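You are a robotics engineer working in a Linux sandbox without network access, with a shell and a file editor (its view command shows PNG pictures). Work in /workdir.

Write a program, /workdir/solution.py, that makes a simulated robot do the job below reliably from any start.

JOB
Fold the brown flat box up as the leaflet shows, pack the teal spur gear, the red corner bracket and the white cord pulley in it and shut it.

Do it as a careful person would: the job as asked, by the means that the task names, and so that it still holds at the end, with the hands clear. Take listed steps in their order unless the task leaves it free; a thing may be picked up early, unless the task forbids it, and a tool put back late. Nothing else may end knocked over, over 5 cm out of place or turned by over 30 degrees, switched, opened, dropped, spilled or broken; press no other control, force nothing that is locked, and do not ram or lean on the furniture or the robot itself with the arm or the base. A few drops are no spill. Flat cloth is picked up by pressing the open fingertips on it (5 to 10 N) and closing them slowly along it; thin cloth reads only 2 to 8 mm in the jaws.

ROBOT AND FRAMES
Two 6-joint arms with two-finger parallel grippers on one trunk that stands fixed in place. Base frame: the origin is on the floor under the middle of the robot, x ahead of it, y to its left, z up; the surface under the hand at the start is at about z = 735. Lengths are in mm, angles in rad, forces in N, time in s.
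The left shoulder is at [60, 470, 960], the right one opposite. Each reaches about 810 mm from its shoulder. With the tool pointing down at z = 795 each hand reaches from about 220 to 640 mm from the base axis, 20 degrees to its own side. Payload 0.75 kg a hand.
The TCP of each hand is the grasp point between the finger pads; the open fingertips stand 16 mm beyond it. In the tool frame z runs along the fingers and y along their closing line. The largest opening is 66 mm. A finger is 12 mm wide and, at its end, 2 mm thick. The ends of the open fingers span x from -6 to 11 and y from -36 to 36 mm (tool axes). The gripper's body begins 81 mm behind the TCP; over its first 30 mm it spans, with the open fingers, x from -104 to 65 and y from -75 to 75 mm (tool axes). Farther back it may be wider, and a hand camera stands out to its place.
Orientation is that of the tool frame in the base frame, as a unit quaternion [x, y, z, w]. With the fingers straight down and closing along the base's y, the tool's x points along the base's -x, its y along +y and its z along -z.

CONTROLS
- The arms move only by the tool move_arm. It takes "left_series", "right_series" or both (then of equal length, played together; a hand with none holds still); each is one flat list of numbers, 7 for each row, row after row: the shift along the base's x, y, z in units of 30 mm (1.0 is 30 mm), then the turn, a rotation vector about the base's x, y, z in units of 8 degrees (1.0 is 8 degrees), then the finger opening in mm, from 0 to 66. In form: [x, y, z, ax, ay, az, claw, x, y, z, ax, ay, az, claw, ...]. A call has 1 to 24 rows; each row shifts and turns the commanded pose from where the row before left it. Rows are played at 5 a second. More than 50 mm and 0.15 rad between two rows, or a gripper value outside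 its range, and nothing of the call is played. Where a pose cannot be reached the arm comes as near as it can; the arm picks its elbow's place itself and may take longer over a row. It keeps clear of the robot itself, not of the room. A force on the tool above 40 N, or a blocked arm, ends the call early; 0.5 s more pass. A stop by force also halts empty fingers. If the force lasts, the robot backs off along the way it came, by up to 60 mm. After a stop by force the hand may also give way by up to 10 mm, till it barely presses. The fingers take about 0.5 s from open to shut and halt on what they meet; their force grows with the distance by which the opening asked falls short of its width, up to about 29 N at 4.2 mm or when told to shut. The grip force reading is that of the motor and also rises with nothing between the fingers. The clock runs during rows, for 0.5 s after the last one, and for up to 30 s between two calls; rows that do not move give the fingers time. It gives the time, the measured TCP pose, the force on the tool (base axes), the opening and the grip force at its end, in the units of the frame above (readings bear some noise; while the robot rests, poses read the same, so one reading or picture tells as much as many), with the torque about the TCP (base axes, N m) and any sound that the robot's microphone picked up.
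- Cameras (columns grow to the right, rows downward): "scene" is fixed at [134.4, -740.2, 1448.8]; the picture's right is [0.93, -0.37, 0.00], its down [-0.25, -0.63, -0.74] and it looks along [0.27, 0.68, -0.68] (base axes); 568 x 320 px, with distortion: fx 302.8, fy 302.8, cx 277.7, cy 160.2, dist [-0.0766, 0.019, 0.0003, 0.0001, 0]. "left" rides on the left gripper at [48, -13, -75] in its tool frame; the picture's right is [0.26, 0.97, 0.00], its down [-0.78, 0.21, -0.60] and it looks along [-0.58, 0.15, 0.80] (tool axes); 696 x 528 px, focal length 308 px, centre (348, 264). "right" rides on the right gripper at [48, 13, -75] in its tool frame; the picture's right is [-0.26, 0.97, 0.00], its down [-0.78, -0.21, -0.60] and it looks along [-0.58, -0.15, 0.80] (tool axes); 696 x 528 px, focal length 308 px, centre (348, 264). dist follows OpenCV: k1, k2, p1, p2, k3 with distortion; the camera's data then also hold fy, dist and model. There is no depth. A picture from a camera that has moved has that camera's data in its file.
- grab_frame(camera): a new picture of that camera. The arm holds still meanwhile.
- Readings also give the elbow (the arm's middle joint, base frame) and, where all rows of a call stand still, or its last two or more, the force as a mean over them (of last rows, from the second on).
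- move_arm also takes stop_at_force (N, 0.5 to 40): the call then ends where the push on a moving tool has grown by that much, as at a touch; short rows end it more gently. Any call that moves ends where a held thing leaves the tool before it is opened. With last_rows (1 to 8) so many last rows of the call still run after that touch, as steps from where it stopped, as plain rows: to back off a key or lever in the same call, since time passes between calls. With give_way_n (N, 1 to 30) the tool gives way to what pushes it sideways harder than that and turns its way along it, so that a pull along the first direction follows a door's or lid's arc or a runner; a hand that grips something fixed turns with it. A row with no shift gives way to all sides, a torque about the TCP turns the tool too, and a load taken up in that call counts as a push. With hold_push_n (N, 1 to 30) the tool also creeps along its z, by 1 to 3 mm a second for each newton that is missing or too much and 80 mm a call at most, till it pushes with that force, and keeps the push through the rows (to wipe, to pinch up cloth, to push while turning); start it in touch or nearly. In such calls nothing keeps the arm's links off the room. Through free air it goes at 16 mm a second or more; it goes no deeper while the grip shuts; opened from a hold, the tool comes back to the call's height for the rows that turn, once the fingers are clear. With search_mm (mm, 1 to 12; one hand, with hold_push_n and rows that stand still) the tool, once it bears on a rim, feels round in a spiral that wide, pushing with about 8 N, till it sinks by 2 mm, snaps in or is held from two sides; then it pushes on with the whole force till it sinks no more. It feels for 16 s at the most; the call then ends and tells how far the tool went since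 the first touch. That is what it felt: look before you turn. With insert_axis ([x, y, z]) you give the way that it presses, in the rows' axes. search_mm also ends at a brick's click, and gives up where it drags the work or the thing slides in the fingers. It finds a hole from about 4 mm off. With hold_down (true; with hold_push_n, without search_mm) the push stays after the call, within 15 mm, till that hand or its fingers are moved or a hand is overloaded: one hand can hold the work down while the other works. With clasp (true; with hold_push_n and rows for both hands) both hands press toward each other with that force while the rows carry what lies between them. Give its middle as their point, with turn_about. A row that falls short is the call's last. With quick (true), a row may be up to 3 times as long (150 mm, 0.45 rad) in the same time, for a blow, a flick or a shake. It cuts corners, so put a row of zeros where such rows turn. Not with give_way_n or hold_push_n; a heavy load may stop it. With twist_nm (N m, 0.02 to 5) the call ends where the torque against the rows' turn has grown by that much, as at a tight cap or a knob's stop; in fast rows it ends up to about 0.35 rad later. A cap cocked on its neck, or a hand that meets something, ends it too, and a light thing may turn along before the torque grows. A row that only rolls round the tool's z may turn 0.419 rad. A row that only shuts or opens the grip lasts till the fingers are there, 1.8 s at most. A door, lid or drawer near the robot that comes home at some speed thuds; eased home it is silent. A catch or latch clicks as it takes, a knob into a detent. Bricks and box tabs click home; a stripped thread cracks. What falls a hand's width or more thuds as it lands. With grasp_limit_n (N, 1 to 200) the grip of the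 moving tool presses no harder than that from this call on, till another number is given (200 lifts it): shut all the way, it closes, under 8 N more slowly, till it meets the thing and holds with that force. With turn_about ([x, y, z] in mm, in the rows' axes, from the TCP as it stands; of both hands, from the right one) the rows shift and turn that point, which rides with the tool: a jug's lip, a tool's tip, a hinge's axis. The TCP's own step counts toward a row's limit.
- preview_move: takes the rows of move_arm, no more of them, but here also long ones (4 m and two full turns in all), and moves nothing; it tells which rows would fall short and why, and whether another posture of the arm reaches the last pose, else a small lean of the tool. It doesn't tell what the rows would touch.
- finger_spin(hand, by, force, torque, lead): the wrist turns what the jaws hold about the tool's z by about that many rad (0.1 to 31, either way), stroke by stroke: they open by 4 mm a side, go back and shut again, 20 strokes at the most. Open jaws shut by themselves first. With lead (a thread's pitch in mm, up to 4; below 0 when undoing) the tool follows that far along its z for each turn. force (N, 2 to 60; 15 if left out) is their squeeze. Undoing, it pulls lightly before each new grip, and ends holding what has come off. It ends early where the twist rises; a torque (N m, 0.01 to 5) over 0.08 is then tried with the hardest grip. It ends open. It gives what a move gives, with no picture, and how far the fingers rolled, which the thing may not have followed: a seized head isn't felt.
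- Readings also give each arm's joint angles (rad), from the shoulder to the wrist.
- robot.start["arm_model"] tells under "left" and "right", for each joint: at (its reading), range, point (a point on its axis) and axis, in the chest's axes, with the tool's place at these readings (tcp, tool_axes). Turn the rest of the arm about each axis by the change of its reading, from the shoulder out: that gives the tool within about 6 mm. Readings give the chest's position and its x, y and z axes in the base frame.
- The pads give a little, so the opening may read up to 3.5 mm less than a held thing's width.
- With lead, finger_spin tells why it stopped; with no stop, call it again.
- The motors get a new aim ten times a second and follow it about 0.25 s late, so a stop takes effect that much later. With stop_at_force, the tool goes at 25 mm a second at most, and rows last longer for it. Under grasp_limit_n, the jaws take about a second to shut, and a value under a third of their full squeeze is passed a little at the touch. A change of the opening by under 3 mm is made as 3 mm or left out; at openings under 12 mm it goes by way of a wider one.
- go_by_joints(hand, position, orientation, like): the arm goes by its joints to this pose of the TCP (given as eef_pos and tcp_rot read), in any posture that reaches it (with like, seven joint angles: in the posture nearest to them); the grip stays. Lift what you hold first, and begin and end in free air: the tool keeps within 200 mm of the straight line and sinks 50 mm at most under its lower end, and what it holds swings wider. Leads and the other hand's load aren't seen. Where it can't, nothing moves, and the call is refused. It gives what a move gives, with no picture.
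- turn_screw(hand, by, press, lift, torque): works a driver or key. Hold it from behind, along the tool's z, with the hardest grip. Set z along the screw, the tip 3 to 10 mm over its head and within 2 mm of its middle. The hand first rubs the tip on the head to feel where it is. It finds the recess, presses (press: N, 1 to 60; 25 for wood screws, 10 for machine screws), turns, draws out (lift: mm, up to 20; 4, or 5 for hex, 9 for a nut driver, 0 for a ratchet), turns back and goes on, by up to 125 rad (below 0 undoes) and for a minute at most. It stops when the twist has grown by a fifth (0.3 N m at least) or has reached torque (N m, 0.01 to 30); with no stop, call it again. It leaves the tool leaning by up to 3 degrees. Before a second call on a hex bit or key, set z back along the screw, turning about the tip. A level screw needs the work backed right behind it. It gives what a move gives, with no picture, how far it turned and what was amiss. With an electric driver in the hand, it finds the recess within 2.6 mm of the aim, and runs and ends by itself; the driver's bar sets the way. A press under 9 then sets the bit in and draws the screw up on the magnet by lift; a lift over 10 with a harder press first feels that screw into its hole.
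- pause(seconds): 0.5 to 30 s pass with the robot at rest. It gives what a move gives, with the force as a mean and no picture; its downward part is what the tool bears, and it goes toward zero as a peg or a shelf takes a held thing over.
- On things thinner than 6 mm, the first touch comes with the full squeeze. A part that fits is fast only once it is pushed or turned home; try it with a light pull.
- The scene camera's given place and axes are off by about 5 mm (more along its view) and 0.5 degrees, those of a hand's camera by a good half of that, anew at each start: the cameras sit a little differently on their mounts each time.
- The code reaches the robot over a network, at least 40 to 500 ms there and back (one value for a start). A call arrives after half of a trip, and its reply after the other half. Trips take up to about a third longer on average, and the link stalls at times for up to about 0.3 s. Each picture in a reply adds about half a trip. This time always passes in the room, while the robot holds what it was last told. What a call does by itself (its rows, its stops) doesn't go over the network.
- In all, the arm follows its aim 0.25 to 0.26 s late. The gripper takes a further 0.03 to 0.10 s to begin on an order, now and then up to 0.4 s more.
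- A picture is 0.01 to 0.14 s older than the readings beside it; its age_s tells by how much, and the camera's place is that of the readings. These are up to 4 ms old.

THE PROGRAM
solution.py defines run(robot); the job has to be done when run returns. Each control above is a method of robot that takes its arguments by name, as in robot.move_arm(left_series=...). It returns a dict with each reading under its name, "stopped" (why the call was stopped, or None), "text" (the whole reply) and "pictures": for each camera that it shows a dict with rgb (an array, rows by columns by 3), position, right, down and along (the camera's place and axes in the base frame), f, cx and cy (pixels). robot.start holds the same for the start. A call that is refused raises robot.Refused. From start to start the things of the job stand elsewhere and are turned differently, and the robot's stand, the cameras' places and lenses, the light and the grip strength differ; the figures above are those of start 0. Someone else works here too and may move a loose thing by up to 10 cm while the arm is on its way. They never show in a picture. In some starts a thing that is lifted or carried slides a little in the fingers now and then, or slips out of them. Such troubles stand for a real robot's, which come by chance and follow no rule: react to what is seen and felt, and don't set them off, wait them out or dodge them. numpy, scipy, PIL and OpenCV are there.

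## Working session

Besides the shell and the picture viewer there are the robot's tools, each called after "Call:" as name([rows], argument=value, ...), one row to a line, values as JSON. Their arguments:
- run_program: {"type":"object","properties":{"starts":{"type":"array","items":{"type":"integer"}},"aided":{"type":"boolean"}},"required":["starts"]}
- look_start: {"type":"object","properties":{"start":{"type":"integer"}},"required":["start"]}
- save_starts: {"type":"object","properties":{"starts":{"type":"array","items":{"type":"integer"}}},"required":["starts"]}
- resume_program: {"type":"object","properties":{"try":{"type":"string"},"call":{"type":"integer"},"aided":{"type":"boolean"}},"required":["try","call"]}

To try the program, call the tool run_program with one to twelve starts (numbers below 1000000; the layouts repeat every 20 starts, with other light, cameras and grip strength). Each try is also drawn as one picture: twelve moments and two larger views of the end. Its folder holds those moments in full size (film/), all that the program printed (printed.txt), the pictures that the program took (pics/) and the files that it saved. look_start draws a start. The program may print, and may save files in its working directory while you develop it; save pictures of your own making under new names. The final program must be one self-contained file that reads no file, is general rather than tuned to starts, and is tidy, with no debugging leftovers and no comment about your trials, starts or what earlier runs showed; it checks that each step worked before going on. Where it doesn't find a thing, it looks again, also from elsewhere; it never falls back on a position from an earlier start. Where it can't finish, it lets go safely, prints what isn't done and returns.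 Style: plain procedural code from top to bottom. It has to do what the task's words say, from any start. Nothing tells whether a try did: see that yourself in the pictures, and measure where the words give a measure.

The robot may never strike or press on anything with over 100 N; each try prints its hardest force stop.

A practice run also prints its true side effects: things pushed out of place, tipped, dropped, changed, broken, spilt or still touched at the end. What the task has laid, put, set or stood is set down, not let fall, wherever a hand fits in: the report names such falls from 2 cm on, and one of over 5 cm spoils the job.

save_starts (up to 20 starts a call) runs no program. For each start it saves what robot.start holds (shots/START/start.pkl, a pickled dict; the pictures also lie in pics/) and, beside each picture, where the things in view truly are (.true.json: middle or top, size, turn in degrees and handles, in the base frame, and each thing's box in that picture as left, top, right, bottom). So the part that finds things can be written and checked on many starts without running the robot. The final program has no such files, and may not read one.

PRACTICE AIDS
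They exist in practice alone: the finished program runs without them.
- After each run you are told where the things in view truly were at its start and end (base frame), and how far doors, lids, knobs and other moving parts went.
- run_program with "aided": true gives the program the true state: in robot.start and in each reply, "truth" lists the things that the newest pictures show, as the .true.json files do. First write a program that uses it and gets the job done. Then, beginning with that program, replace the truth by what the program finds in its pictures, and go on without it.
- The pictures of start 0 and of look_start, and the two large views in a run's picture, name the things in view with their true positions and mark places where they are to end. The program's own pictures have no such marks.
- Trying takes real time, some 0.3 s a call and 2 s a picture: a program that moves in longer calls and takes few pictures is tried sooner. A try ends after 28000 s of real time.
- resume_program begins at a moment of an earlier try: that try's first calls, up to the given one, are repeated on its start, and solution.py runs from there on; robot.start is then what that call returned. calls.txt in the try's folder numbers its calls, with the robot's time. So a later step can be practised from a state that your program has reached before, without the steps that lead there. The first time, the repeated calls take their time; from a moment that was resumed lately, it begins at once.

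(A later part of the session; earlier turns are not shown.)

```bash
cd /workdir; cat src/e_fold.py src/f_steps.py
```

```text
# ---------------------------------------------------------------- hands on the card

YIELD = 190.0  # N mm at which a full-length crease gives
ELASTIC = 19.0  # degrees of bend at which it does
UP = np.array([0.0, 0, 1])
PRESS = 22.0  # N with which one hand holds the card down while the other works


def overfold(rest):
    """How far a crease has to be held folded to spring back to this angle."""
    return min(180.0, (rest + 5.5) / 0.63)


def box_tool(yaw, lean=0.0, toward=0.0):
    return box_axes() @ tool(yaw, lean, toward)


def joints_at(hand, place, R):
    return motor_angles(hand, place - R @ TIP, R)


def go_to(hand, target, height=130, carrying=False):
    """Travel to an aim through free air, no lower than this height, turning the way that the wrist can."""
    steer(hand, TIP)
    place, R, grip, _ = S.aim[hand]
    z = max(TABLE + height, min(place[2], target[0][2]))
    first, last = np.array([*place[:2], max(z, place[2])]), np.array([*target[0][:2], max(z, target[0][2])])
    q0, q1 = joints_at(hand, first, R), joints_at(hand, last, target[1])
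    half_way = aim((first + last) / 2, true_tool(hand, (q0 + q1) / 2, S.x)[1], target[2])
    return move(free=True, carrying=carrying, **{hand: [aim(first, R, grip), half_way, aim(last, *target[1:3]), target]})


def headroom():
    """The height at which a hand passes over the box as it is folded now."""
    return max(130, placed(S.x, EDGE, EDGE_PANEL)[:, 2].max() - TABLE + 55)


def withdraw(*hands):
    for hand in hands:
        if S.aim[hand][3].any():
            move(**{hand: aim(*S.aim[hand][:3])})
        if np.linalg.norm(S.aim[hand][0] - parked(hand)[0]) > 1:
            go_to(hand, parked(hand), headroom() if hand == 'right' else 130)


def hold(hand, x, y, R, force=PRESS, z=3):
    """Press the card down with the shut fingertips."""
    low = z + 5.3 * abs(R[2, 0]) + 2 * abs(R[2, 1])
    go_to(hand, aim(at(x, y, low + 12), R, 0))
    move(step=4, **{hand: [aim(at(x, y, low), R, 0), aim(at(x, y, low), R, 0, -force * UP)]})


def work(hand, holder, path, **options):
    """Lead a hand along a path while the holder, pressing on the card, takes up part of its push."""
    place, R, grip, force = S.aim[holder]
    against = [aim(place, R, grip, [*(-0.45 * p[3][:2]), force[2]]) for p in path]
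    return move(**{hand: path, holder: against}, **options)


def swing(name, side):
    """For a panel whose parent lies flat: a point of its crease, its level direction, its length."""
    _, out, distance, outline = PANELS[name]
    across_box = side * np.array([abs(out[1]), abs(out[0]), 0])
    return at(*(distance * np.array(out) + across_box + HALF_CARD * UP)), box_axes() @ out


def swung(out, degrees):
    """Directions along a panel and across it, the way it folds."""
    c, s = np.cos(degrees * DEG), np.sin(degrees * DEG)
    return out * c + UP * s, UP * c - out * s


def by_finger(place, R, out, grip, force=NO_FORCE):
    """An aim for the inner edge of the fingertip that lies toward out."""
    return aim(place - R[:, 1] * np.sign(R[:, 1] @ out) * grip / 2, R, grip, force)


def touch_edge(hand, holder, edge, out, R, push):
    """Land one open finger on the mat beside a flat panel and push on its edge.  Gives the mat's felt height."""
    rim = edge - UP
    go_to(hand, by_finger(rim + 6 * out + 12 * UP, R, out, OPEN))
    move(step=3, **{hand: [by_finger(rim + 4.5 * out, R, out, OPEN, -f * UP) for f in (0, 3)]})
    felt = UP * (where(hand) - S.aim[hand][0])
    work(hand, holder, [by_finger(rim + felt, R, out, OPEN, -push * out - f * UP) for f in (3, 0)], step=2)
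    rep('land', hand, holder)
    return felt


def raise_edge(hand, holder, crease, out, length, R, push, until, elastic=ELASTIC):
    """Crease a flat panel a little by the friction of one open finger that pushes on its edge."""
    rim, first = crease + length * out - UP, 5
    felt = touch_edge(hand, holder, crease + length * out, out, R, first * (until > 0))
    if until == 0:
        return felt
    path = []
    for degrees in np.linspace(0, until, 11)[1:]:
        along, across = swung(out, degrees)
        part = min(1, degrees / elastic)
        force = across * YIELD / length * part - along * min(push, first + 14 * part)
        path.append(by_finger(crease + felt + length * along - across, R, out, OPEN, force))
    work(hand, holder, path, step=4, wait=14)
    rep('raised', hand, holder)
    slipped = (path[-1][0] - where(hand)) @ along > 9
    place = where(hand) + 20 * UP * slipped
    work(hand, holder, [aim(place, R, OPEN), by_finger(rim + 8 * out + UP * (place - rim), R, out, OPEN)], step=10)
    return felt


def pushing(crease, out, length, R, degrees, moment, grip=None):
    """An aim whose outer finger leans a panel over to this angle, against this moment of its crease."""
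    along, across = swung(out, degrees)
    place = crease + length * along - HALF_CARD * across - 10 * (along if degrees > 90 else UP)
    place[2] = max(place[2], crease[2] - 0.5)
    way = across if degrees > 80 else unit(0.18 * UP - out)
    force = way * moment / (way @ across) / (length - 10 * (degrees > 90))
    return by_finger(place, R, out, np.interp(degrees, (40, 90), (OPEN, 26)) if grip is None else grip, force)


def fold_flat(name, hand, holder, lift_at, push_at, length, yaw, rest):
    crease, out = swing(name, lift_at)
    R = box_tool(yaw, 5, np.arctan2(*-np.array(PANELS[name][1])[1::-1]) / DEG)
    felt = raise_edge(hand, holder, crease, out, length, R, 12, 24 * (angle(name) < 8))
    rep('lifted', hand)
    clear_report('lift ' + name)
    over, crease = overfold(rest), swing(name, push_at)[0] + felt
    rim = crease + (length + 6) * out
    work(hand, holder, [by_finger(rim + z * UP, R, out, OPEN) for z in (12, 0)], step=6)
    work(hand, holder, [pushing(crease, out, length, R, a, YIELD * np.clip((a - 6) / ELASTIC, 0, 1))
                        for a in np.arange(6, 61, 6)], step=6)
    rep('60', hand, holder)
    R = box_tool(yaw)
    work(hand, holder, [pushing(crease, out, length, R, a, YIELD) for a in np.linspace(70, over - 8, 9)], step=10)
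    target, across = pushing(crease, out, length, R, over, 0)[0], swung(out, over)[1]
    moment, held = YIELD, 0
    for _ in range(20):
        work(hand, holder, [pushing(crease, out, length, R, over, moment)], wait=1)
        short = (target - where(hand)) @ across
        rep(('over', round(moment), round(short, 1)), hand)
        moment += np.clip(15 * short, -60, 50) * (abs(short) > 0.7)
        held += short < 1.5
        if held == 6 or moment > 3.5 * YIELD:
            break
    expect(name, over, 0)
    work(hand, holder, [pushing(crease, out, length, R, a, 0) for a in np.linspace(over - 10, rest - 12, 7)], step=10)
    expect(name, rest, 4)
    rep('folded', hand)
    clear_report('push ' + name)


def frame_with(name, angles):
    """A panel's turn and shift if some creases had these angles."""
    x = S.x.copy()
    for crease, degrees in angles.items():
        x[INDEX[crease]] = degrees * DEG
    return panel_frames(x)[name]


def riding(name, degrees, point, R):
    """Place and axes of something that rides with a panel, given on the flat blank."""
    turn, shift = frame_with(name, {name: degrees})
    return turn @ [*point, 0] + shift, turn @ R


def astride(pointing, face):
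    """Tool axes on the flat blank: the fingers point along a heading and close across the card."""
    z, y = rot_z(pointing * DEG)[:, 0], face * UP
    return np.array([np.cross(y, z), y, z]).T


def handy(hand, name, degrees, point, pointing):
    """Of the two ways to be astride a panel at this angle, the one that leaves the wrist more room to roll."""
    return min((astride(pointing, face) for face in (1, -1)),
               key=lambda R: abs(joints_at(hand, *riding(name, degrees, point, R))[5]))


def bend(hand, name, point, pointing, rest, gap=30, height=90):
    """Pinch a standing panel, fold it beyond the angle wanted, let it spring back and let go."""
    start, over = angle(name), overfold(rest)
    R = handy(hand, name, (start + over) / 2, point, pointing)
    place, axes = riding(name, start, point, R)
    go_to(hand, aim(place - 40 * axes[:, 2], axes, gap), height)
    move(step=12, **{hand: aim(place, axes, gap)})
    move(wait=2, **{hand: aim(place, axes, 0)})
    rep(('pinched', S.reply[hand + '_opening']), hand)
    if not 0.6 < S.reply[hand + '_opening'] < 6:
        raise RuntimeError(f'the {name} is not between the fingers')
    move(step=8, **{hand: [aim(*riding(name, a, point, R), 0) for a in np.linspace(start, over, 30)]})
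    S.reply = S.robot.pause(seconds=7)
    rep('over', hand)
    move(step=8, **{hand: [aim(*riding(name, a, point, R), 0) for a in np.linspace(over, rest, 12)]})
    place, axes = riding(name, rest, point, R)
    move(wait=2, **{hand: aim(place, axes, 20)})
    move(step=15, **{hand: aim(place - 40 * axes[:, 2], axes, 20)})
    expect(name, rest, 4)
    rep('bent', hand)
    clear_report(name)


def reaching(hand, points):
    """The most upright tool axes with which this hand works at all these points with a well bent elbow."""
    radial = heading(hand, np.mean(points, 0))
    for lean in range(0, 41, 5):
        R = tool(radial, lean, radial)
        if all(joints_at(hand, p, R)[2] > 1.05 for p in points):
            break
    return R


def route(start, goal):
    """Poses from one to another that keep the box to the right for as long as they can, away from the parts."""
    t = np.linspace(0, 1, 13)[:, None]
    late = np.array([False, True, False]) == (goal[1] > start[1])
    return start + (goal - start) * np.where(late, t ** 2, 1 - (1 - t) ** 2)


def drag(goal):
    """Drag the box to a pose, with each hand's fingertips pressing on a spot of the flat card."""
    poses, paths = route(S.x[BOX], goal), {}
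    for hand, y in (('left', 165), ('right', -200)):
        points = np.array([[*p[:2], TABLE] + rot_z(p[2]) @ [0, y, 0] for p in poses])
        R = reaching(hand, points)
        hold(hand, 0, y, R, 11)
        points += where(hand) - points[0]
        friction = min(3.6, np.linalg.norm(points[-1] - points[0]))
        paths[hand] = [aim([*p[:2], S.aim[hand][0][2]], R, 0, friction * unit(way + 1e-9) - 11 * UP)
                       for p, way in zip(points, np.gradient(points, axis=0))]
    move(step=8, wait=1, **paths)
    rep('slid', *HANDS)
    for _ in range(2):
        short = {h: (paths[h][-1][0] - where(h)) * [1, 1, 0] for h in HANDS}
        move(step=3, wait=1, **{h: aim(S.aim[h][0] + np.clip(short[h], -12, 12), *S.aim[h][1:]) for h in HANDS})
        rep('nudged', *HANDS)
    move(**{h: aim(where(h), S.aim[h][1], 0, -4 * UP) for h in HANDS})
    S.x[BOX] = goal
    doubt(BOX, [10, 10, 3 * DEG])
    clear_report('slide')


def outline_score(view, x):
    """How much more card than mat the box would cover in this view."""
    uv = pixels(view, camera(view, x), placed(x, EDGE, EDGE_PANEL))[0]
    covered = np.zeros(view.card.shape, np.uint8)
    for i in range(len(NAMES)):
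        cv2.fillPoly(covered, [np.round(np.clip(uv[EDGE_PANEL == i], -5000, 5000)).astype(np.int32)], 1)
    return np.sum((view.card - view.mat)[covered > 0])


def scan(view, name):
    """Try a crease's whole range, and take the best angle if the expected one is clearly at odds with the view."""
    tries, scores = np.r_[angle(name), np.arange(-20, 121, 4)], []
    x = S.x.copy()
    for x[INDEX[name]] in tries * DEG:
        scores.append(outline_score(view, x))
    if max(scores) > scores[0] + 900:
        say('  scan', name, angle(name), '->', tries[np.argmax(scores)], max(scores) - scores[0])
        expect(name, tries[np.argmax(scores)], 6)


def locate(view, creases):
    """Fit the box, and these creases' angles, to a view: near where it should be, else wider."""
    x, P = S.x.copy(), S.P.copy()
    for spread in ([4, 4, 1 * DEG], [45, 45, 8 * DEG]):
        doubt(BOX, spread)
        unsure = S.P.copy()
        if creases and fit(view, 0.5):
            S.x, S.P = np.r_[x[:BOX.start], S.x[BOX], x[CREASES]], unsure
            for name in creases:
                scan(view, name)
        if fit(view):
            return True
        S.x, S.P = x.copy(), P.copy()
    return False


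def look(hand, *creases, y=0):
    """Find the box anew from above one of its ends; failing that, from elsewhere."""
    for viewer, yaw in ((hand, 90), (hand, 50), (HANDS[hand == 'left'], 80), (hand, 70)):
        height = headroom() if viewer == 'right' else 130
        target = view_of(viewer, at(0, y, 20), box_tool(yaw * MIRROR[viewer]), max(310, height + 150))
        go_to(viewer, target, height)
        found = locate(snap(viewer), creases)
        say('look', viewer, found, S.last[0].sum(), S.last[1].sum(), est(), state())
        withdraw(viewer)
        if found:
            return
    raise LookupError('the box is not to be found')


def let_go():
    """Stop pushing, open the fingers a little and draw both hands back along their own axes."""
    for hand in HANDS:
        steer(hand, TIP)
    move(**{h: aim(where(h), S.aim[h][1], S.aim[h][2]) for h in HANDS})
    move(wait=2, **{h: aim(*S.aim[h][:2], min(OPEN, S.reply[h + '_opening'] + 14)) for h in HANDS})
    move(step=12, **{h: aim(S.aim[h][0] - 45 * S.aim[h][1][:, 2] + 10 * UP, *S.aim[h][1:3]) for h in HANDS})


def attempt(step, *arguments):
    """Do one step and take the hands away, also where a force, a refusal or a missed grip ends it early."""
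    try:
        step(*arguments)
    except (RuntimeError, S.robot.Refused) as trouble:
        say('TROUBLE', step.__name__, arguments, trouble, state())
        let_go()
    withdraw('right', 'left')


def bring_box(goal, hand):
    """Drag the box till it lies at this pose."""
    for _ in range(5):
        look(hand)
        miss = abs(S.x[BOX] - goal)
        if miss[:2].max() < 7 and miss[2] < 3 * DEG:
            return True
        attempt(drag, goal)
    return False
# ---------------------------------------------------------------- the leaflet's steps


def fold_side(name):
    m = PANELS[name][1][0]
    hand, holder = ('right', 'left')[::m]
    half = 90 - 90 * m
    hold(holder, 5 - 45 * m - 10 * (m < 0) - 5 * (m > 0), -30 * m, box_tool(half - 90, 29, half - 50))
    fold_flat(name, hand, holder, -48 * m, -70 * m, 53, half + 90, 88)
    for ear in (name.replace('side', 'front ear'), name.replace('side', 'back ear')):
        expect(ear, -12, 8)
    withdraw(hand)


def fold_ears(names):
    """Fold in these ears, which are at one end of the box."""
    end = PANELS[names[0]][1][1]
    hand, holder = ('left', 'right')[::end]
    hold(holder, 0, -180 * end, box_tool(0, 5, 90 * end), 12)
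    for name in names:
        m = PANELS[PANELS[name][0]][1][0]
        bend(hand, name, (125 * m, 123 * end), 90 + 90 * m, 87)
    withdraw(hand)


def rolling(wall, roll, felt):
    """The left hand's aim with the front wall and the inner wall folded so far: the finger that is
    nearer to the box pushes the inner wall, the other one backs the front wall."""
    out, top = box_axes()[:, 1], min(90, 0.65 * roll)
    turn, shift = frame_with('inner wall', {'front wall': wall, 'wall top': top, 'inner wall': roll - top})
    along, across = turn[:, 1], turn[:, 2]
    edge = turn @ [45, 197.5, -HALF_CARD] + shift + felt
    lean = np.interp(roll, (80, 110), (24, 0))
    if wall + roll < 90:
        place = edge - 14 * UP
        place[2] = max(place[2], TABLE + 1 + felt[2])
    else:
        place = edge - np.interp(roll, (90, 155), (14, 5)) * along
    place += np.interp(roll, (60, 120), (2, 0)) * out
    if wall < 90:
        way = unit(0.18 * UP - out)
        lever = np.cross(edge - at(0, 86.5 if wall else 143, HALF_CARD), way) @ box_axes()[:, 0]
        force = way * YIELD * min(1, roll / 38) / lever
    else:
        force = across * YIELD / 38 - out * np.interp(roll, (70, 155), (0, 8)) - UP * np.interp(roll, (100, 155), (0, 4))
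    span = (88 - in_box(place)[1]) / np.cos(lean * DEG)
    grip = np.interp(roll, (45, 60, 80, 100), (0, 62, 62, span)) if roll < 100 else span
    return by_finger(place, box_tool(0, lean, -90), -out, grip, force)


def press_till_click(x, forces):
    """Press the right hand's fingertips on the wall's top, harder and harder, till the tabs click."""
    R = box_tool(90, 22, 35)
    move(free=True, right=[aim(at(x, 78, z), R, 0) for z in (75, 66)])
    for force in forces:
        move(step=4, wait=2, right=aim(at(x, 78, 57), R, 0, -force * UP))
        rep(('press', force, S.reply['left_opening']), 'left', 'right')
        if 'click' in str(S.reply.get('heard')):
            return True
    return False


def lock_inner_wall():
    """Squeeze the inner wall upright with the left hand and press its tabs into their slots with the right one."""
    R = S.aim['left'][1]
    move(wait=4, left=aim(at(45, 83, 9), R, 0))
    rep(('shut', S.reply['left_opening']), 'left')
    if not 5 < S.reply['left_opening'] < 16:
        raise RuntimeError('the front wall is not between the fingers')
    S.x[BOX][:2] += box_axes()[:2, 1] * (in_box(where('left'))[1] - 83)
    move(wait=1, left=aim(at(45, 81, 9), R, 14))
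    move(wait=5, squeeze=10, left=aim(at(45, 83, 9), R, 0, -3 * UP))
    move(right=aim(*S.aim['right'][:3]))
    move(right=[aim(at(-10, -85, 75), S.aim['right'][1], 0), aim(at(-62, -85, 85), box_tool(90, 22, 35), 0)])
    S.locked = press_till_click(-62, (0, 8, 14, 18, 21, 24, 27))
    place, axes = S.aim['right'][:2]
    move(right=aim(place, axes, 0, -3 * UP))
    move(wait=3, left=aim(at(45, 81, 9), R, 40))
    rep('open', 'left', 'right')
    move(left=[aim(at(*p), R, 40) for p in ((58, 83, 22), (82, 83, 72), (90, 200, 120))])
    withdraw('left')
    for force in (8, 12, 16, 19):
        move(step=4, wait=2, right=aim(place, axes, 0, -force * UP))
        rep(('again', force), 'right')
    move(right=aim(place, axes, 0))


def roll_front_wall():
    """Fold the front wall up and roll the inner wall in over the ears."""
    hold('right', 0, -44, box_tool(0, 30, 90))
    felt = raise_edge('left', 'right', at(0, 143, HALF_CARD), box_axes()[:, 1], 54.5, box_tool(0, 5, -90), 12, 35, 38)
    rep('lifted', 'left')
    R = box_tool(0, 24, -90)
    go_to('left', aim(at(45, 208, 12) + felt, R, 0), 40)
    move(step=4, left=aim(at(45, 208, 1) + felt, R, 0))
    for part in ([(0, r) for r in range(10, 46, 5)], [(w, 45) for w in range(5, 91, 5)],
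                 [(90, r) for r in range(50, 81, 5)], [(90, r) for r in range(85, 156, 5)]):
        work('left', 'right', [rolling(w, r, felt) for w, r in part], step=8)
        rep((part[-1], S.reply['left_opening']), 'left', 'right')
    for name in ('front wall', 'wall top', 'inner wall'):
        expect(name, 90, 2)
    lock_inner_wall()
    clear_report('front wall')
```

```bash
cd /workdir; cat src/g_lid.py src/h_shut.py src/z_run.py dev/hooks.py dev/full.py mk.sh dev/v.sh
```

```text
def lid_frame(wall, lid, flap=0.0, name='lid'):
    return frame_with(name, {'back wall': wall, 'lid': lid, 'flap': flap})


def on_flap(wall, lid, flap=0.0, pull=0.0):
    """The aim of a hand that pinches the flap and pulls on it, with the three creases bent so far."""
    turn, shift = lid_frame(wall, lid, flap, 'flap')
    return aim(turn @ [0, -325, 0] + shift, turn @ astride(65, 1), 0, pull * turn @ [0, -1, 0.3])


def raise_lid():
    hold('left', 0, 10, box_tool(0, 20, -90), 15)
    back = -box_axes()[:, 1]
    raise_edge('right', 'left', at(0, -139.9, HALF_CARD), back, 207.1, box_tool(0, 5, 90), 5, 37)
    rep('set', 'right', 'left')
    R = on_flap(12, 26)[1]
    move(right=[by_finger(at(0, y, z), R, back, OPEN) for y, z in ((-375, 90), (-375, 15), (-319, 15))])
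    rep('under', 'right', 'left')
    move(step=12, right=[by_finger(on_flap(w, 7 + 1.6 * w)[0], R, back, OPEN) for w in range(0, 13, 3)])
    move(wait=2, right=on_flap(12, 26))
    rep(('pinched', S.reply['right_opening']), 'right', 'left')
    if S.reply['right_opening'] < 0.6:
        raise RuntimeError('the flap is not between the fingers')
    for part in (range(15, 40, 3), range(40, 60, 4), range(60, 91, 5)):
        work('right', 'left', [on_flap(w, np.interp(w, (12, 35), (26, 12)), 0, 3.5) for w in part], step=12)
        rep(('lid', part[-1]), 'right', 'left')
    S.reply = S.robot.pause(seconds=6)
    rep('up', 'right', 'left')
    work('right', 'left', [on_flap(w, 10, 0, (w - 50) / 12) for w in range(85, 49, -5)])
    place, R = S.aim['right'][:2]
    move(wait=1, right=aim(place, R, OPEN))
    move(right=aim(place - 45 * R[:, 2], R, OPEN))
    expect('back wall', 38, 4)
    expect('lid', 16, 3)
    rep('rest', 'right', 'left')
    clear_report('raise lid')


def round_wing(name, R, degrees, back=0.0, above=0.0):
    """The aim of a hand that has a wing, folded so far, and the lid between its fingers."""
    m, half = PANELS[name][1][0], (90 - degrees / 2) * DEG
    turn, shift = panel_frames(S.x)['lid']
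    middle = np.array([-m * np.cos(half), 0, np.sin(half)])
    place = turn @ ([86 * m, -267 - above, 0] + middle * (38 * np.cos(half) - 7 - back)) + shift
    force = turn @ middle * np.interp(degrees, (76, 100, 125, 150), (0, 2.5, 2, 0)) * (back == 0)
    return aim(place, riding(name, 90 + degrees / 2, (0, 0), R)[1], min(OPEN, 76 * np.sin(half) + 3 + back), force)


def fold_wing(name):
    """Crease a wing by a pinch, then squeeze it against the lid so that it stays at over a right angle."""
    point = (121 * PANELS[name][1][0], -269)
    hold('left', 0, -45, box_tool(0, 26, -90))
    if angle(name) < 60:
        bend('right', name, point, 90, 74, OPEN, 250)
    R = handy('right', name, 150, point, 90)
    go_to('right', round_wing(name, R, 74, 35, 95), 250)
    move(right=round_wing(name, R, 74, 35))
    move(step=10, right=round_wing(name, R, 74))
    rep('astride', 'right')
    for part in (range(80, 120, 8), range(120, 166, 9)):
        work('right', 'left', [round_wing(name, R, a) for a in part], step=8)
        rep(('squeezed', S.reply['right_opening'], S.reply['right_grip_force']), 'right')
    S.reply = S.robot.pause(seconds=7)
    rep('held', 'right')
    work('right', 'left', [round_wing(name, R, a, 2) for a in range(150, 89, -15)], step=8)
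    move(right=[round_wing(name, R, 90, 35), round_wing(name, R, 90, 35, 95)])
    expect(name, 98, 4)
    rep('wing', 'right')
    clear_report(name)


def fold_flap():
    hold('left', 0, -45, box_tool(0, 26, -90))
    bend('right', 'flap', (0, -328), 72, 57, OPEN, 250)


def tipping(wall, lid):
    """The right hand's aim when its upper finger has tipped back wall and lid over so far."""
    turn, shift = lid_frame(wall, lid)
    force = turn[:, 2] * np.interp(wall + lid, (55, 115, 130), (0, 2, 4))
    return by_finger(turn @ [0, -190, -3] + shift, box_tool(0, 55, 90), box_axes()[:, 1], OPEN, force)


def tucking(lid, flap, push=0.0):
    """The left hand's aim with one fingertip on the lid and the other one on the flap."""
    (lid_turn, lid_shift), (turn, shift) = lid_frame(90, lid), lid_frame(90, lid, flap, 'flap')
    on_lid, on_flap = lid_turn @ [0, -280, -HALF_CARD] + lid_shift, turn @ [0, -327, -HALF_CARD] + shift
    span = box_axes().T @ (on_flap - on_lid)
    R = box_tool(0, np.arctan2(-span[2], span[1]) / DEG, -90)
    return aim((on_lid + on_flap) / 2, R, np.linalg.norm(span), push * turn[:, 2] + lid_turn[:, 2])


def bracing(push, behind=0.0):
    """The right hand's aim with its lower finger against the back wall."""
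    ahead = box_axes()[:, 1]
    return by_finger(at(0, -88 - behind, 42), box_tool(0, 55, 90), -ahead, OPEN, push * ahead)


def shut_lid():
    ahead = box_axes()[:, 1]
    hold('left', 0, 80, box_tool(0, 55, -90), 18, 56)
    wall, lid = angle('back wall'), angle('lid')
    place, R = tipping(wall, lid)[:2]
    go_to('right', aim(place - 120 * ahead + 30 * UP, R, OPEN), 230)
    rep('behind', 'right', 'left')
    work('right', 'left', [tipping(w, l) for w, l in np.linspace((wall, lid), (90, lid + 12), 12)], step=12)
    rep('upright', 'right', 'left')
    for part in (range(32, 46, 4), range(48, 63, 4)):
        work('right', 'left', [tipping(90, a) for a in part], step=4)
        rep('tipped', 'right', 'left')
    move(right=aim(where('right'), S.aim['right'][1], OPEN, 0.7 * ahead - 4.5 * UP))
    rep('eased', 'right', 'left')
    place, R = S.aim['left'][:2]
    move(left=[aim(place, R, 0), aim(place + 60 * ahead + 20 * UP, R, 0)])
    rep('off', 'right', 'left')
    place, R, grip, _ = tucking(60, 57)
    go_to('left', aim(place + 25 * UP, R, grip), 170)
    rep('above', 'right', 'left')
    move(step=6, left=[tucking(a, 57) for a in (60, 69)])
    rep('taken', 'right', 'left')
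    move(step=4, right=[bracing(0, 7), bracing(0), bracing(1)])
    rep('braced', 'right', 'left')
    for part in ((65, 73, 81), (89, 97), (106,)):
        pushes = [min(6, (f - 57) * 0.19) for f in part]
        move(step=4, wait=1, left=[tucking(69, f, p) for f, p in zip(part, pushes)], right=[bracing(p) for p in pushes])
        rep(('flap', part[-1], S.reply['left_opening']), 'right', 'left')
    move(step=4, wait=1, left=[tucking(a, 106, 6) for a in (73, 77, 81)], right=[bracing(6)] * 3)
    rep('in', 'right', 'left')
    turn, shift = lid_frame(90, 81)
    tip = turn @ [0, -280, -HALF_CARD] + shift
    move(step=4, left=[by_finger(tip, box_tool(0, 20, -90), -ahead, g, -2 * UP) for g in (36, OPEN)], right=[bracing(3)] * 2)
    rep('freed', 'right', 'left')
    for f in (1, 3):
        move(step=4, wait=1, left=by_finger(at(0, 54, 56), box_tool(0, 15, -90), -ahead, OPEN, -f * UP))
        rep(('pressed', f), 'right', 'left')
    move(right=[bracing(0), bracing(0, 30)])
    for name in ('back wall', 'lid', 'flap'):
        expect(name, 90, 3)
    clear_report('shut')


# ---------------------------------------------------------------- the job

ENDS_POSE = np.array([362, -15, 0.0])  # where both hands reach the front wall and the lid
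BESIDE_SIDES = [(-172, -90), (172, -90), (172, 90), (-172, 90)]  # where fingers land on the mat, box frame
BEFORE_FRONT = [(-15, 190), (62, 190), (62, 230), (-15, 230)]
TRIES = 3


def find_box():
    move(free=True, left=parked('left'), right=parked('right'))
    view = snap('scene')
    S.x[BOX] = find_blank([view])[1:]
    fit(view)
    for hand in ('right', 'left'):
        if not (calibrate(hand) or calibrate(hand)):
            return False
        withdraw(hand)
    return True


def place_for_sides():
    survey()
    edge = np.percentile(S.cells[S.mat & (abs(S.cells[..., 1] - 50) < 150)][:, 0], 1)
    pose = np.array([np.clip(edge + 156, 400, 425), -90, -10 * DEG])
    say('edge', edge)
    cleared = clear_away(swept(S.x[BOX], pose, BESIDE_SIDES), swept(pose, ENDS_POSE, BEFORE_FRONT))
    withdraw('left')
    return cleared and bring_box(pose, 'right')


def sides_up():
    for name in ('far side', 'near side'):
        for _ in range(TRIES):
            if angle(name) < 78:
                attempt(fold_side, name)
                look('right', name)
    return min(angle('far side'), angle('near side')) >= 78


def place_for_ends():
    zone = swept(S.x[BOX], ENDS_POSE, BEFORE_FRONT)
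    survey()
    cleared = clear_away(zone, zone)
    withdraw('left')
    return cleared and bring_box(ENDS_POSE, 'left')


def ears_in():
    for end, hand, y in (('front', 'left', 60), ('back', 'right', -60)):
        ears = [f'far {end} ear', f'near {end} ear']
        for tries in range(TRIES + 1):
            look(hand, *ears, y=y)
            standing_out = [name for name in ears if angle(name) < 70]
            if not standing_out:
                break
            if tries == TRIES:
                return False
            attempt(fold_ears, standing_out)
    return True


def front_wall_in():
    S.locked = False
    look('left', y=60)
    for _ in range(TRIES):
        attempt(roll_front_wall)
        look('left', 'front wall', y=40)
        if S.locked:
            return True
    return False


def lid_up():
    look('right', y=-150)
    for _ in range(TRIES):
        attempt(raise_lid)
        look('right', 'back wall', y=-130)
        if angle('back wall') > 25:
            return True
    return False


def wings_and_flap_in():
    for name, least in (('far wing', 85), ('near wing', 85), ('flap', 40)):
        for _ in range(TRIES):
            if angle(name) < least:
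                attempt(*((fold_flap,) if name == 'flap' else (fold_wing, name)))
                look('right', name, y=-130)
        if angle(name) < least:
            return False
    return True


def parts_in():
    for _ in range(TRIES):
        for name in PARTS:
            if name not in S.parts or not inside(S.parts[name].place):
                look('left', y=20)
                attempt(pack, name)
        go_to('left', view_of('left', at(0, -10, 0), box_tool(-90), 250))
        view = snap('left')
        withdraw('left')
        S.parts = {name: see_part(view, name) for name in PARTS if see_part(view, name)}
        say('packed', parts_report(), state())
        if sum(inside(part.place) for part in S.parts.values()) == len(PARTS):
            return True
    return False


def lid_shut():
    look('left', y=20)
    attempt(shut_lid)
    look('left', 'lid')
    return angle('back wall') + angle('lid') > 172


STEPS = (('find the flat box', find_box), ('lay it where both hands reach its sides', place_for_sides),
         ('fold the sides up', sides_up), ('lay it where both hands reach its ends', place_for_ends),
         ('fold the ears in', ears_in), ('roll the front wall in', front_wall_in), ('raise the lid', lid_up),
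         ('fold the wings and the flap in', wings_and_flap_in), ('pack the parts', parts_in), ('shut the lid', lid_shut))
# ---- development hooks
import pickle,time,os,copy
D=SimpleNamespace(log=[],calls=0,truth={},t0=time.time())
def fmt(v): return ','.join(f'{x:.1f}' for x in v)
def say(*a):
    with open('dbg.txt','a') as f: print(*[fmt(x) if isinstance(x,np.ndarray) else (round(x,1) if isinstance(x,float) else x) for x in a],file=f)
class Spy:
    def __init__(s,r): s.r=r;s.start=r.start;s.Refused=r.Refused;s.note(r.start)
    def note(s,r):
        D.fresh={t['name']:t for t in r.get('truth') or []};D.truth.update(D.fresh)
    def __getattr__(s,n):
        def f(**k):
            r=getattr(s.r,n)(**k);D.calls+=1;s.note(r)
            extra=[l for l in r.get('text','').split('\n') if not l.startswith(('left_','right_','chest','time_s','right joints','left joints','stops so far'))]
            if n=='move_arm' and (extra or r['stopped']): say('  !',D.calls,r['stopped'],' '.join(extra)[:200])
            if n=='grab_frame': D.pic=r['pictures'][k['camera']]
            return r
        return f
TN={'far side':'left side','near side':'right side','far front ear':'left front ear','far back ear':'left back ear','near front ear':'right front ear','near back ear':'right back ear','far wing':'left lid wing','near wing':'right lid wing','flap':'lid flap'}
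def tang(n):
    t=D.truth.get('brown flat box '+TN.get(n,n));return t['now'] if t else 0.
def abbr(n): return ''.join(w[0] for w in n.split()).upper() if n!='flap' else 'FL'
def tbox():
    b=D.truth.get('brown flat box');return np.array([*b['centre'][:2],(b['yaw']+360)%360-180]) if b else np.zeros(3)
def state():
    b=D.truth.get('brown flat box',{})
    return f"T[{','.join('%.0f'%v for v in tbox())}{' tilt%s'%b['tilt'] if b.get('tilt') else ''} "+' '.join(f"{abbr(n)}{tang(n):.0f}{'' if 'brown flat box '+TN.get(n,n) in D.fresh else '?'}" for n in NAMES[1:] if abs(tang(n))>1.5)+']'
def est(): return f"E[{fmt(S.x[BOX]/[1,1,DEG])} "+' '.join(f"{abbr(n)}{angle(n):.0f}" for n in NAMES[1:] if abs(angle(n))>1.5)+']'
def rep(tag,*hs): say(tag,*[f"{h[0]} {fmt(in_box(where(h)))} e {fmt(box_axes().T@(S.aim[h][0]-where(h)))} F{np.linalg.norm(S.reply[h+'_wrist_force']):.0f}" for h in hs],state())
def snapshot(): return copy.deepcopy({k:v for k,v in vars(S).items() if k!='robot' and k!='reply'})|{'reply':{k:v for k,v in S.reply.items() if k not in('pictures','arm_model')}}
_snap=snap
def snap(name):
    v=_snap(name);D.log.append(dict(name=name,pic=D.pic,S=snapshot(),truth=copy.deepcopy(D.truth),call=D.calls));return v
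_fit=fit
def fit(view,*a):
    t=time.time();r=_fit(view,*a)
    if D.verbose: say(f' fit#{len(D.log)-1}',view.name,'ok' if r else 'BAD',S.last[0].sum(),'/',S.last[1].sum(),est(),state())
    return r
D.verbose=True
def checkpoint(name):
    pickle.dump((snapshot(),D.truth),open(f'cp_{name}.pkl','wb'));say('== checkpoint',name,'call',D.calls)
def restore(robot,path):
    s,t=pickle.load(open(path,'rb'));vars(S).update(s);S.robot=robot;S.reply=robot.start;D.truth={**t,**D.truth}
def run(robot):
    try: main(Spy(robot))
    finally: pickle.dump(D.log,open('log.pkl','wb'));say('real',round(time.time()-D.t0),'calls',D.calls)
def cheat():
    "estimate := truth + gauge offset"
    S.x[BOX]=(tbox()+D.gauge)*[1,1,DEG]
    for n in NAMES[1:]: S.x[INDEX[n]]=tang(n)*DEG
D.gauge=np.array([3.4,-5.3,0])
def peek(hand,x,y,turn=0,lean=20,toward=0,dist=250,z=25):
    t=at(x,y,z);r=heading(hand,t);go_to(hand,view_of(hand,t,tool(r+turn,lean,r+toward),dist));v=snap(hand);say('peek',len(D.log)-1,state());return v
_learn_lag=learn_lag
def learn_lag(h):
    A=lag_terms(h,S.angles[h],S.way[h]);miss=inverse(h,*S.command[h])-read_angles(h)-A@S.lag[h];d=jacobian(h,S.angles[h])@miss
    if np.linalg.norm(d[:3])>4.5: say('  lag miss',h,d[:3],d[3:]/DEG)
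    _learn_lag(h)
_take_over=take_over
def take_over(h):
    _take_over(h);say('  take over',h,S.command[h][0]-read_pose(h)[0])
def parts_report():
    return ' | '.join(f"{n.split()[-1][:4]} {fmt(S.parts[n].place[:2]) if n in S.parts else None} {S.parts[n].flaw if n in S.parts else 0:.0f} T{D.truth[n]['centre'] if n in D.truth else None}" for n in PARTS)
def steps(first=0,last=99):
    D.verbose=False
    for i,(what,step) in list(enumerate(STEPS))[first:last]:
        say('#### STEP',i,what,'t',S.reply['time_s'],'real',round(time.time()-D.t0))
        try: ok=step()
        except Exception as e:
            import traceback;say('EXC',traceback.format_exc()[-600:]);ok=False
        say('#### RESULT',i,ok,est(),state());checkpoint(f's{i}')
        if not ok: return False
    return True
def main(robot):
    begin(robot);steps()
#!/bin/bash
# usage: mk.sh experiment.py [out] -> solution.py with hooks
cd /workdir; cat src/[a-z]_*.py dev/hooks.py dev/dry.py $1 > ${2:-solution.py}; python3 -m py_compile ${2:-solution.py}
#!/bin/bash
# usage: v.sh run_dir from_step to_step  -> compact debug log
sed -n "/#### STEP $2 /,/checkpoint s$3 /p" /workdir/runs/$1/dbg.txt | grep -v 'lag miss' | sed -E 's/(FS|NS|FFE|FBE|NFE|NBE)(8[4-9]|9[0-2])\?? ?//g; s/\.0\b//g' | cut -c1-${4:-190}
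```

```bash
cd /workdir; cat src/i_parts.py; cat dev/dry.py; cat dev/d10.py dry.sh
```

```text
# ---------------------------------------------------------------- the three parts

# name: length, width, height of the outline that shows, place in the box
PARTS = {
    'red corner bracket': (56, 30, 6, (0, -40)),
    'teal spur gear': (47, 47, 5, (-30, 16)),
    'white cord pulley': (42, 42, 16, (34, 16)),
}
CELL = 5.0
GRIP_HEIGHT = 4.0
PACKING_LEAN = 14


def part_mask(view, name):
    r, g, b = np.moveaxis(view.rgb + 4, 2, 0)
    if 'teal' in name:
        mask = (r < 0.55 * g) & (b > 0.7 * g) & (g > 30)
    elif 'red' in name:
        mask = (r > 2 * g) & (b > 0.85 * g) & (r > 40)
    else:
        ground = view.mat + view.card
        around = cv2.blur(ground * g, (121, 121)) / (cv2.blur(ground, (121, 121)) + 1e-6)
        mask = (r > 0.88 * g) & (r < 1.18 * g) & (b > 0.8 * g) & (b < 1.15 * g) & (g > 1.3 * around)
    return cv2.morphologyEx(mask.astype(np.uint8), cv2.MORPH_CLOSE, np.ones((5, 5)))


def on_level(view, uv, height):
    """Where the rays through these pixels of a hand's view meet a level plane over the table."""
    R, place = camera(view, S.x)
    rays = np.c_[(uv - view.centre) / view.focal, np.ones(len(uv))] @ R.T
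    return (place + rays * (TABLE + height - place[2]) / np.minimum(rays[:, 2:], -0.05))[:, :2]


def see_part(view, name):
    """The patch of a view that is most like this part: its place, its heading and how far it is from whole."""
    length, width, height, _ = PARTS[name]
    patches = []
    for contour in cv2.findContours(part_mask(view, name), cv2.RETR_EXTERNAL, cv2.CHAIN_APPROX_NONE)[0]:
        if cv2.contourArea(contour) < 120:
            continue
        rim = contour[:, 0].astype(float)
        middle, (a, b), turn = cv2.minAreaRect(on_level(view, rim, height).astype(np.float32))
        outward = rim - rim.mean(0)
        ring = rim + outward * (0.35 + 3 / (np.linalg.norm(outward, axis=1)[:, None] + 1e-6))
        misfit = abs(max(a, b) - length) + abs(min(a, b) - width)
        hidden = np.mean(sample(view.free, rim + 0.1 * outward, 0) == 0)
        if (misfit < 30 and max(a, b) < length + 16 and sample(view.mat + view.card, ring, 0).mean() > 0.4
                and 150 < middle[0] < 780 and -250 < middle[1] < 480):
            patches.append(SimpleNamespace(place=np.array([*middle, TABLE]), heading=turn + 90 * (a < b),
                                           flaw=misfit + 100 * hidden))
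    return min(patches, key=lambda patch: patch.flaw, default=None)


def survey():
    """Look over the table's left half: where the parts lie, and where there is bare mat or card."""
    S.parts, mat, card = {}, 0, 0
    for x, y, yaw in ((290, 300, -75), (290, 130, -70), (430, 170, -45), (450, 260, -15)):
        go_to('left', aim([x, y, TABLE + 215], tool(yaw), OPEN), 200)
        view = snap('left')
        mat, card = mat + from_above(view, view.mat, 0, CELL)[0], card + from_above(view, view.card, 3, CELL)[0]
        for name in PARTS:
            seen = [p for p in (see_part(view, name), S.parts.get(name)) if p]
            if seen:
                S.parts[name] = min(seen, key=lambda patch: patch.flaw)
    S.cells = np.stack(np.meshgrid(*from_above(view, view.mat, 0, CELL)[1:], indexing='ij'), -1)
    S.mat, S.card = cv2.morphologyEx((mat > 0.7).astype(np.uint8), cv2.MORPH_OPEN, np.ones((5, 5))) > 0, card > 0.7
    return len(S.parts) == len(PARTS)


def grip_axes(name, part):
    """Tool axes for taking a part: the closing line level, across a flat side or clear of the other parts."""
    radial, choices = heading('left', part.place), []
    if 'bracket' in name:
        turns = [((part.heading + 90 * k - radial + 180) % 360 - 180, 14 * (k % 2)) for k in range(4)]
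    else:
        turns = [(turn, 0) for turn in range(-75, 76, 15)]
    others = [p.place for n, p in S.parts.items() if n != name]
    for (turn, cost), lean in ((t, lean) for t in turns for lean in (PACKING_LEAN, 20, 26, 32, 38)):
        R = tool(radial + turn, lean, radial + turn)
        if abs(turn) <= 105 and all(reachable('left', part.place + z * UP, R) for z in (0, 60)):
            fingers = [part.place + side * 38 * R[:, 1] for side in (1, -1)]
            crowding = sum(max(0, 42 - np.linalg.norm(f - p)) for f in fingers for p in others)
            choices.append((cost + lean + 0.05 * abs(turn) + crowding, lean, R))
    return min(choices, key=lambda choice: choice[0])[1:] if choices else (None, None)


def holding(name):
    return S.reply['left_opening'] > 20


def pick(name):
    """Take a part with the left hand, looking again from close by.  Gives the tool's lean, or None."""
    for _ in range(6):
        if name not in S.parts:
            survey()
            continue
        part = S.parts.pop(name)
        lean, R = grip_axes(name, part)
        if R is None:
            continue
        go_to('left', aim(part.place + 80 * UP, R, OPEN), 110)
        near = see_part(snap('left'), name)
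        if near and np.linalg.norm(near.place - part.place) < 25:
            part = near
            lean, R = grip_axes(name, part)
            if R is None:
                continue
            move(free=True, left=aim(part.place + 40 * UP, R, OPEN))
            near = see_part(snap('left'), name)
        if near is None:
            continue
        S.parts[name] = near
        turned = abs((near.heading - part.heading + 90) % 180 - 90) * ('bracket' in name)
        if np.linalg.norm(near.place - part.place) > 8 or turned > 12:
            continue
        low = near.place + (GRIP_HEIGHT + 3 * inside(near.place)) * UP
        move(step=8, left=[aim(low + 25 * UP, R, OPEN), aim(low, R, OPEN)])
        rep(('down', name, lean), 'left')
        move(wait=3, left=aim(low, R, 0))
        rep(('gripped', S.reply['left_opening']), 'left')
        if holding(name) and move(step=10, carrying=True, left=aim(low + 20 * UP, R, 0)) and holding(name):
            return lean
        move(wait=2, left=aim(*S.aim['left'][:2], OPEN))
    return None


def set_down(name, place, R, height):
    """Carry the part in the left hand to a place, lower it till it stands and let go."""
    width = S.reply['left_opening']
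    low = place + GRIP_HEIGHT * UP
    arrived = (go_to('left', aim(low + 14 * UP, R, 0), height, carrying=True)
               and move(step=3, carrying=True, left=aim(low, R, 0, -2 * UP)) and holding(name))
    rep(('set', name, arrived, S.reply['left_opening']), 'left')
    place, R = S.aim['left'][:2]
    grip = min(OPEN, width + 11)
    move(wait=2, left=aim(place, R, grip))
    move(step=15, left=aim([*place[:2], max(place[2], TABLE + 80)], R, grip))
    S.parts[name].place = np.array([*place[:2], TABLE])
    return arrived


def inside(place):
    x, y, _ = in_box(place)
    return abs(x) < 88 and abs(y) < 85


def clearance_from(mask):
    """For each cell of the table's map, the distance to the nearest marked one."""
    return cv2.distanceTransform((~mask).astype(np.uint8), cv2.DIST_L2, 5) * CELL


def cell_of(points):
    return np.round((np.asarray(points)[..., :2] - S.cells[0, 0]) / CELL).astype(np.int32)


def swept(start, goal, extra=None):
    """The cells that the box covers on its way to a pose, and an extra outline there."""
    mask, x = np.zeros(S.mat.shape, np.uint8), S.x.copy()
    for x[BOX] in route(start, goal):
        cv2.fillConvexPoly(mask, cv2.convexHull(cell_of(placed(x, EDGE, EDGE_PANEL))[:, ::-1].copy()), 1)
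    if extra:
        cv2.fillConvexPoly(mask, cell_of(np.array(extra) @ rot_z(goal[2])[:2, :2].T + goal[:2])[:, ::-1].copy(), 1)
    return mask > 0


def free_spot(name, now, later):
    """The place on the mat that has most room for this part, off the zone needed now and, if it can be, later."""
    distances = {n: np.linalg.norm(S.cells - p.place[:2], axis=2) for n, p in S.parts.items()}
    table = S.mat | (np.min(list(distances.values()), 0) < 48)
    table = cv2.morphologyEx(table.astype(np.uint8), cv2.MORPH_CLOSE, np.ones((3, 3))) > 0
    room, level = clearance_from(~table), clearance_from(~(table | S.card))
    reach = np.linalg.norm(S.cells - SHOULDER['left'][:2], axis=2)
    ahead = np.clip(cell_of(S.cells + (S.cells - SHOULDER['left'][:2]) * (55 / (reach + 1))[..., None]), 0,
                    np.array(reach.shape) - 1)
    others = np.min([d for n, d in distances.items() if n != name], 0)
    margin = np.min([room - 35, clearance_from(now) - 38, others - 60, 620 - reach, reach - 280,
                     20 * level[ahead[..., 0], ahead[..., 1]] - 1], 0)
    score = np.minimum(margin, 12) + 0.2 * np.minimum(clearance_from(later), 50) - 0.01 * distances[name]
    best = np.unravel_index(score.argmax(), score.shape)
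    return np.array([*S.cells[best], TABLE]) if margin[best] > -4 else None


def shift_part(name, now, later):
    """Put a part on a free spot, where it is out of the way and within easy reach."""
    for _ in range(3):
        lean = pick(name)
        if lean is None:
            return False
        spot = free_spot(name, now, later)
        say('spot', name, spot)
        if spot is None:
            set_down(name, S.parts[name].place, S.aim['left'][1], 20)
            return False
        radial = heading('left', spot)
        if set_down(name, spot, tool(radial, lean, radial), 30 if angle('far side') < 10 else 75):
            S.parts[name].heading = radial
            return True
    return False


def clear_away(now, later):
    """Move the parts that lie in the zone where the box is about to be worked on."""
    room = clearance_from(now)
    for _ in range(4):
        if len(S.parts) < len(PARTS) and not survey():
            continue
        in_way = [name for name, part in S.parts.items() if room[tuple(cell_of(part.place))] < PARTS[name][0] / 2 + 7]
        say('in way', in_way, parts_report())
        if not in_way:
            return True
        for name in in_way:
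            shift_part(name, now, later)
        survey()
    return False


def pack(name):
    """Set a part down in its place in the box."""
    for _ in range(4):
        if name in S.parts and grip_axes(name, S.parts[name])[0] != PACKING_LEAN:
            zone = swept(S.x[BOX], S.x[BOX])
            shift_part(name, zone, zone)
        lean = pick(name)
        if lean is None:
            return False
        if lean > PACKING_LEAN:
            set_down(name, S.parts[name].place, S.aim['left'][1], 20)
        elif set_down(name, at(*PARTS[name][3], 3), box_tool(-90, lean, -90), 75):
            return True
    return False
# clearance checks (used in real runs and in dry runs)
BODY={'rail':((-22,22),(-75,75),(-111,-81)),'motor':((-28,28),(-30,30),(-228,-111)),'d405':((-106,-22),(-23,23),(-135,-81)),'cam':((22,66),(-24,24),(-111,-70))}
def gboxes(grip):
    B=dict(BODY)
    for s in (1,-1):
        for i,(d0,d1) in enumerate(((0,24),(24,48),(48,72),(72,96))):
            d=(d0+d1)/2;ys=sorted((s*grip/2,s*(grip/2+2+.43*d)))
            B[f'f{i}{s}']=((max(-24,-1.9-.4*d),8.7+.2*d),tuple(ys),(15.3-d1,15.3-d0))
    return B
_gc={}
def gpoints(grip):
    g=round(grip/4)*4
    if g not in _gc:
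        P=[];N=[];B=gboxes(g)
        for n,b in B.items():
            ax=[np.linspace(lo,hi,int((hi-lo)/14)+2) for lo,hi in b]
            p=np.stack(np.meshgrid(*ax,indexing='ij'),-1).reshape(-1,3);a=np.array(b)
            p=p[((p==a[:,0])|(p==a[:,1])).sum(1)>=2];P.append(p);N+=[n]*len(p)
        _gc[g]=(np.vstack(P),np.array(N),np.array(list(B.values())),list(B))
    return _gc[g]
def boxdist(p,B):
    d=np.maximum(B[None,:,:,0]-p[:,None],p[:,None]-B[None,:,:,1]);return np.linalg.norm(np.maximum(d,0),axis=2)+np.minimum(d.max(2),0)
CL={}
def note(k,v,info=''):
    if k not in CL or v<CL[k][0]: CL[k]=(v,info)
def clearance(st):
    W={}
    for h,(q,grip) in st.items():
        tcp,R=true_tool(h,q,S.x);P,N,B,BN=gpoints(grip);pts=chain(h,q)[2]
        arm=pts[2]+np.linspace(0,1,12)[:,None]*(pts[3]-pts[2]);W[h]=(tcp,R,P@R.T+tcp,N,B,BN,arm)
        note(h[0]+'bend',(q[2]-.196)*100);note(h[0]+'q4',q[4]*100);note(h[0]+'lim',min((q-JOINT_MIN)[[0,1,3,5]].min(),(JOINT_MAX-q).min())*100)
        w=W[h][2];body=np.array([n[0]!='f' for n in N])
        d=boxdist(w,np.array([[[-500,176],[-600,600],[0,833]]]))[:,0];note('plate',d.min(),h[0]+N[d.argmin()])
        z=w[body,2]-TABLE;note('table',z.min(),h[0]+N[body][z.argmin()])
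        E=(placed(S.x,EDGE,EDGE_PANEL)-tcp)@R;d=boxdist(E,B[:4]);i,j=np.unravel_index(d.argmin(),d.shape);note('card',d[i,j],h[0]+BN[j]+'/'+abbr(NAMES[EDGE_PANEL[i]]))
    for a,b in (('left','right'),('right','left')):
        d=boxdist((W[a][2]-W[b][0])@W[b][1],W[b][4]);i,j=np.unravel_index(d.argmin(),d.shape);note('hands',d[i,j],f'{a[0]}{W[a][3][i]}/{W[b][5][j]}')
        d=boxdist((W[a][6]-W[b][0])@W[b][1],W[b][4])-35;note('hands',d.min(),a[0]+'arm')
def clear_report(tag):
    lim=dict(lbend=75,rbend=75,lq4=45,rq4=45,llim=15,rlim=15,plate=25,table=20,card=15,hands=40)
    say('CL',tag,*[f'{k}={v:.0f}{"("+i+")" if i else ""}' for k,(v,i) in CL.items() if v<lim[k]]);CL.clear()
D.rows={h:[] for h in HANDS};D.cur={}
_row_for=row_for
def row_for(hand,target):
    r=_row_for(hand,target);D.rows[hand].append((S.angles[hand].copy(),target[2]));return r
_move=move
def move(*a,**k):
    for h in HANDS: D.cur[h]=(S.angles[h].copy(),S.aim[h][2]);D.rows[h]=[]
    r=_move(*a,**k)
    if D.check:
        for i in range(max(len(v) for v in D.rows.values())): clearance({h:(D.rows[h][i] if D.rows[h] else D.cur[h]) for h in HANDS})
    return r
D.check=False
class Fake:
    Refused=Exception
    def __init__(s): s.t=0;s.g={h:66 for h in HANDS};s.start=s.reading({'left':np.array([.469,.155,1.665,0,1.342,.466]),'right':np.array([.469,.155,1.665,0,1.342,.466])})
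    def reading(s,q):
        r={'stopped':None,'time_s':s.t,'text':''}
        for h in HANDS:
            tcp,R=chain(h,q[h])[:2];r[h+'_eef_pos']=tcp;r[h+'_tcp_rot']=Rotation.from_matrix(R).as_quat();r[h+'_opening']=max(5.5,s.g[h]);r['heard']='click'
            r[h+'_grip_force']=0;r[h+'_wrist_force']=r[h+'_ft_torque']=np.zeros(3)
        return r
    def move_arm(s,grasp_limit_n=0,**k): s.g.update({n[:-7]:v[-1] for n,v in k.items()});s.t+=.8+len(next(iter(k.values())))/35;return s.reading(S.angles)
    def pause(s,seconds): s.t+=seconds;return s.reading(S.angles)
def dry(box):
    global say,snap,fit,rep,learn_lag,checkpoint
    say=lambda *a:print(*[fmt(x) if isinstance(x,np.ndarray) else x for x in a]);snap=fit=rep=learn_lag=checkpoint=lambda *a,**k:None
    begin(Fake());S.x[BOX]=np.array(box)*[1,1,DEG];move(left=parked('left'),right=parked('right'));D.check=True
def margin(st,fingers=()):
    "worst normalised margin of a static two-hand pose; st: hand->(tip,R,grip)"
    CL.clear();clearance({h:(joints_at(h,p,R),g) for h,(p,R,g) in st.items()})
    for h in fingers:
        p,R,g=st[h];B=gpoints(g)[2];E=(placed(S.x,EDGE,EDGE_PANEL)-(p-R@TIP))@R;k=[i for i,n in enumerate(gpoints(g)[3]) if n[0]=='f' and n[1]!='0'];note('fing',boxdist(E,B[k]).min())
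    lim=dict(lbend=65,rbend=65,lq4=35,rq4=35,llim=0,rlim=0,plate=5,table=0,card=0,hands=5,fing=-8)
    return min(v-lim[k] for k,(v,i) in CL.items()),{k:(round(v),i) for k,(v,i) in CL.items() if v-lim[k]<30}
import sys
dry((400,-90,-10))
locate=lambda *a:True
S.last=(np.zeros(1),np.zeros(1))
def tr(f,*a): attempt(f,*a);clear_report('after '+f.__name__)
S.x[BOX][0]=float(sys.argv[1]) if len(sys.argv)>1 else 400
look('right');tr(fold_side,'far side');look('right');tr(fold_side,'near side');look('left');tr(drag,ENDS_POSE)
look('left',y=60);tr(fold_ears,['far front ear','near front ear']);look('right',y=-60);tr(fold_ears,['far back ear','near back ear'])
tr(roll_front_wall);look('left',y=40);look('right',y=-150);tr(raise_lid);look('right',y=-130);tr(fold_wing,'far wing');tr(fold_wing,'near wing');tr(fold_flap);look('right',y=-130);look('left',y=20);clear_report('looks')
for n in PARTS:
    S.parts={n:SimpleNamespace(place=None)};set_down(n, at(*PARTS[n][3], 3), box_tool(-90, 14, -90), 75);clear_report(n)
withdraw('left');tr(shut_lid);print(S.reply['time_s'])
#!/bin/bash
cd /workdir; ./mk.sh $1 tmp/dryrun.py && shift && python3 tmp/dryrun.py "$@"
```

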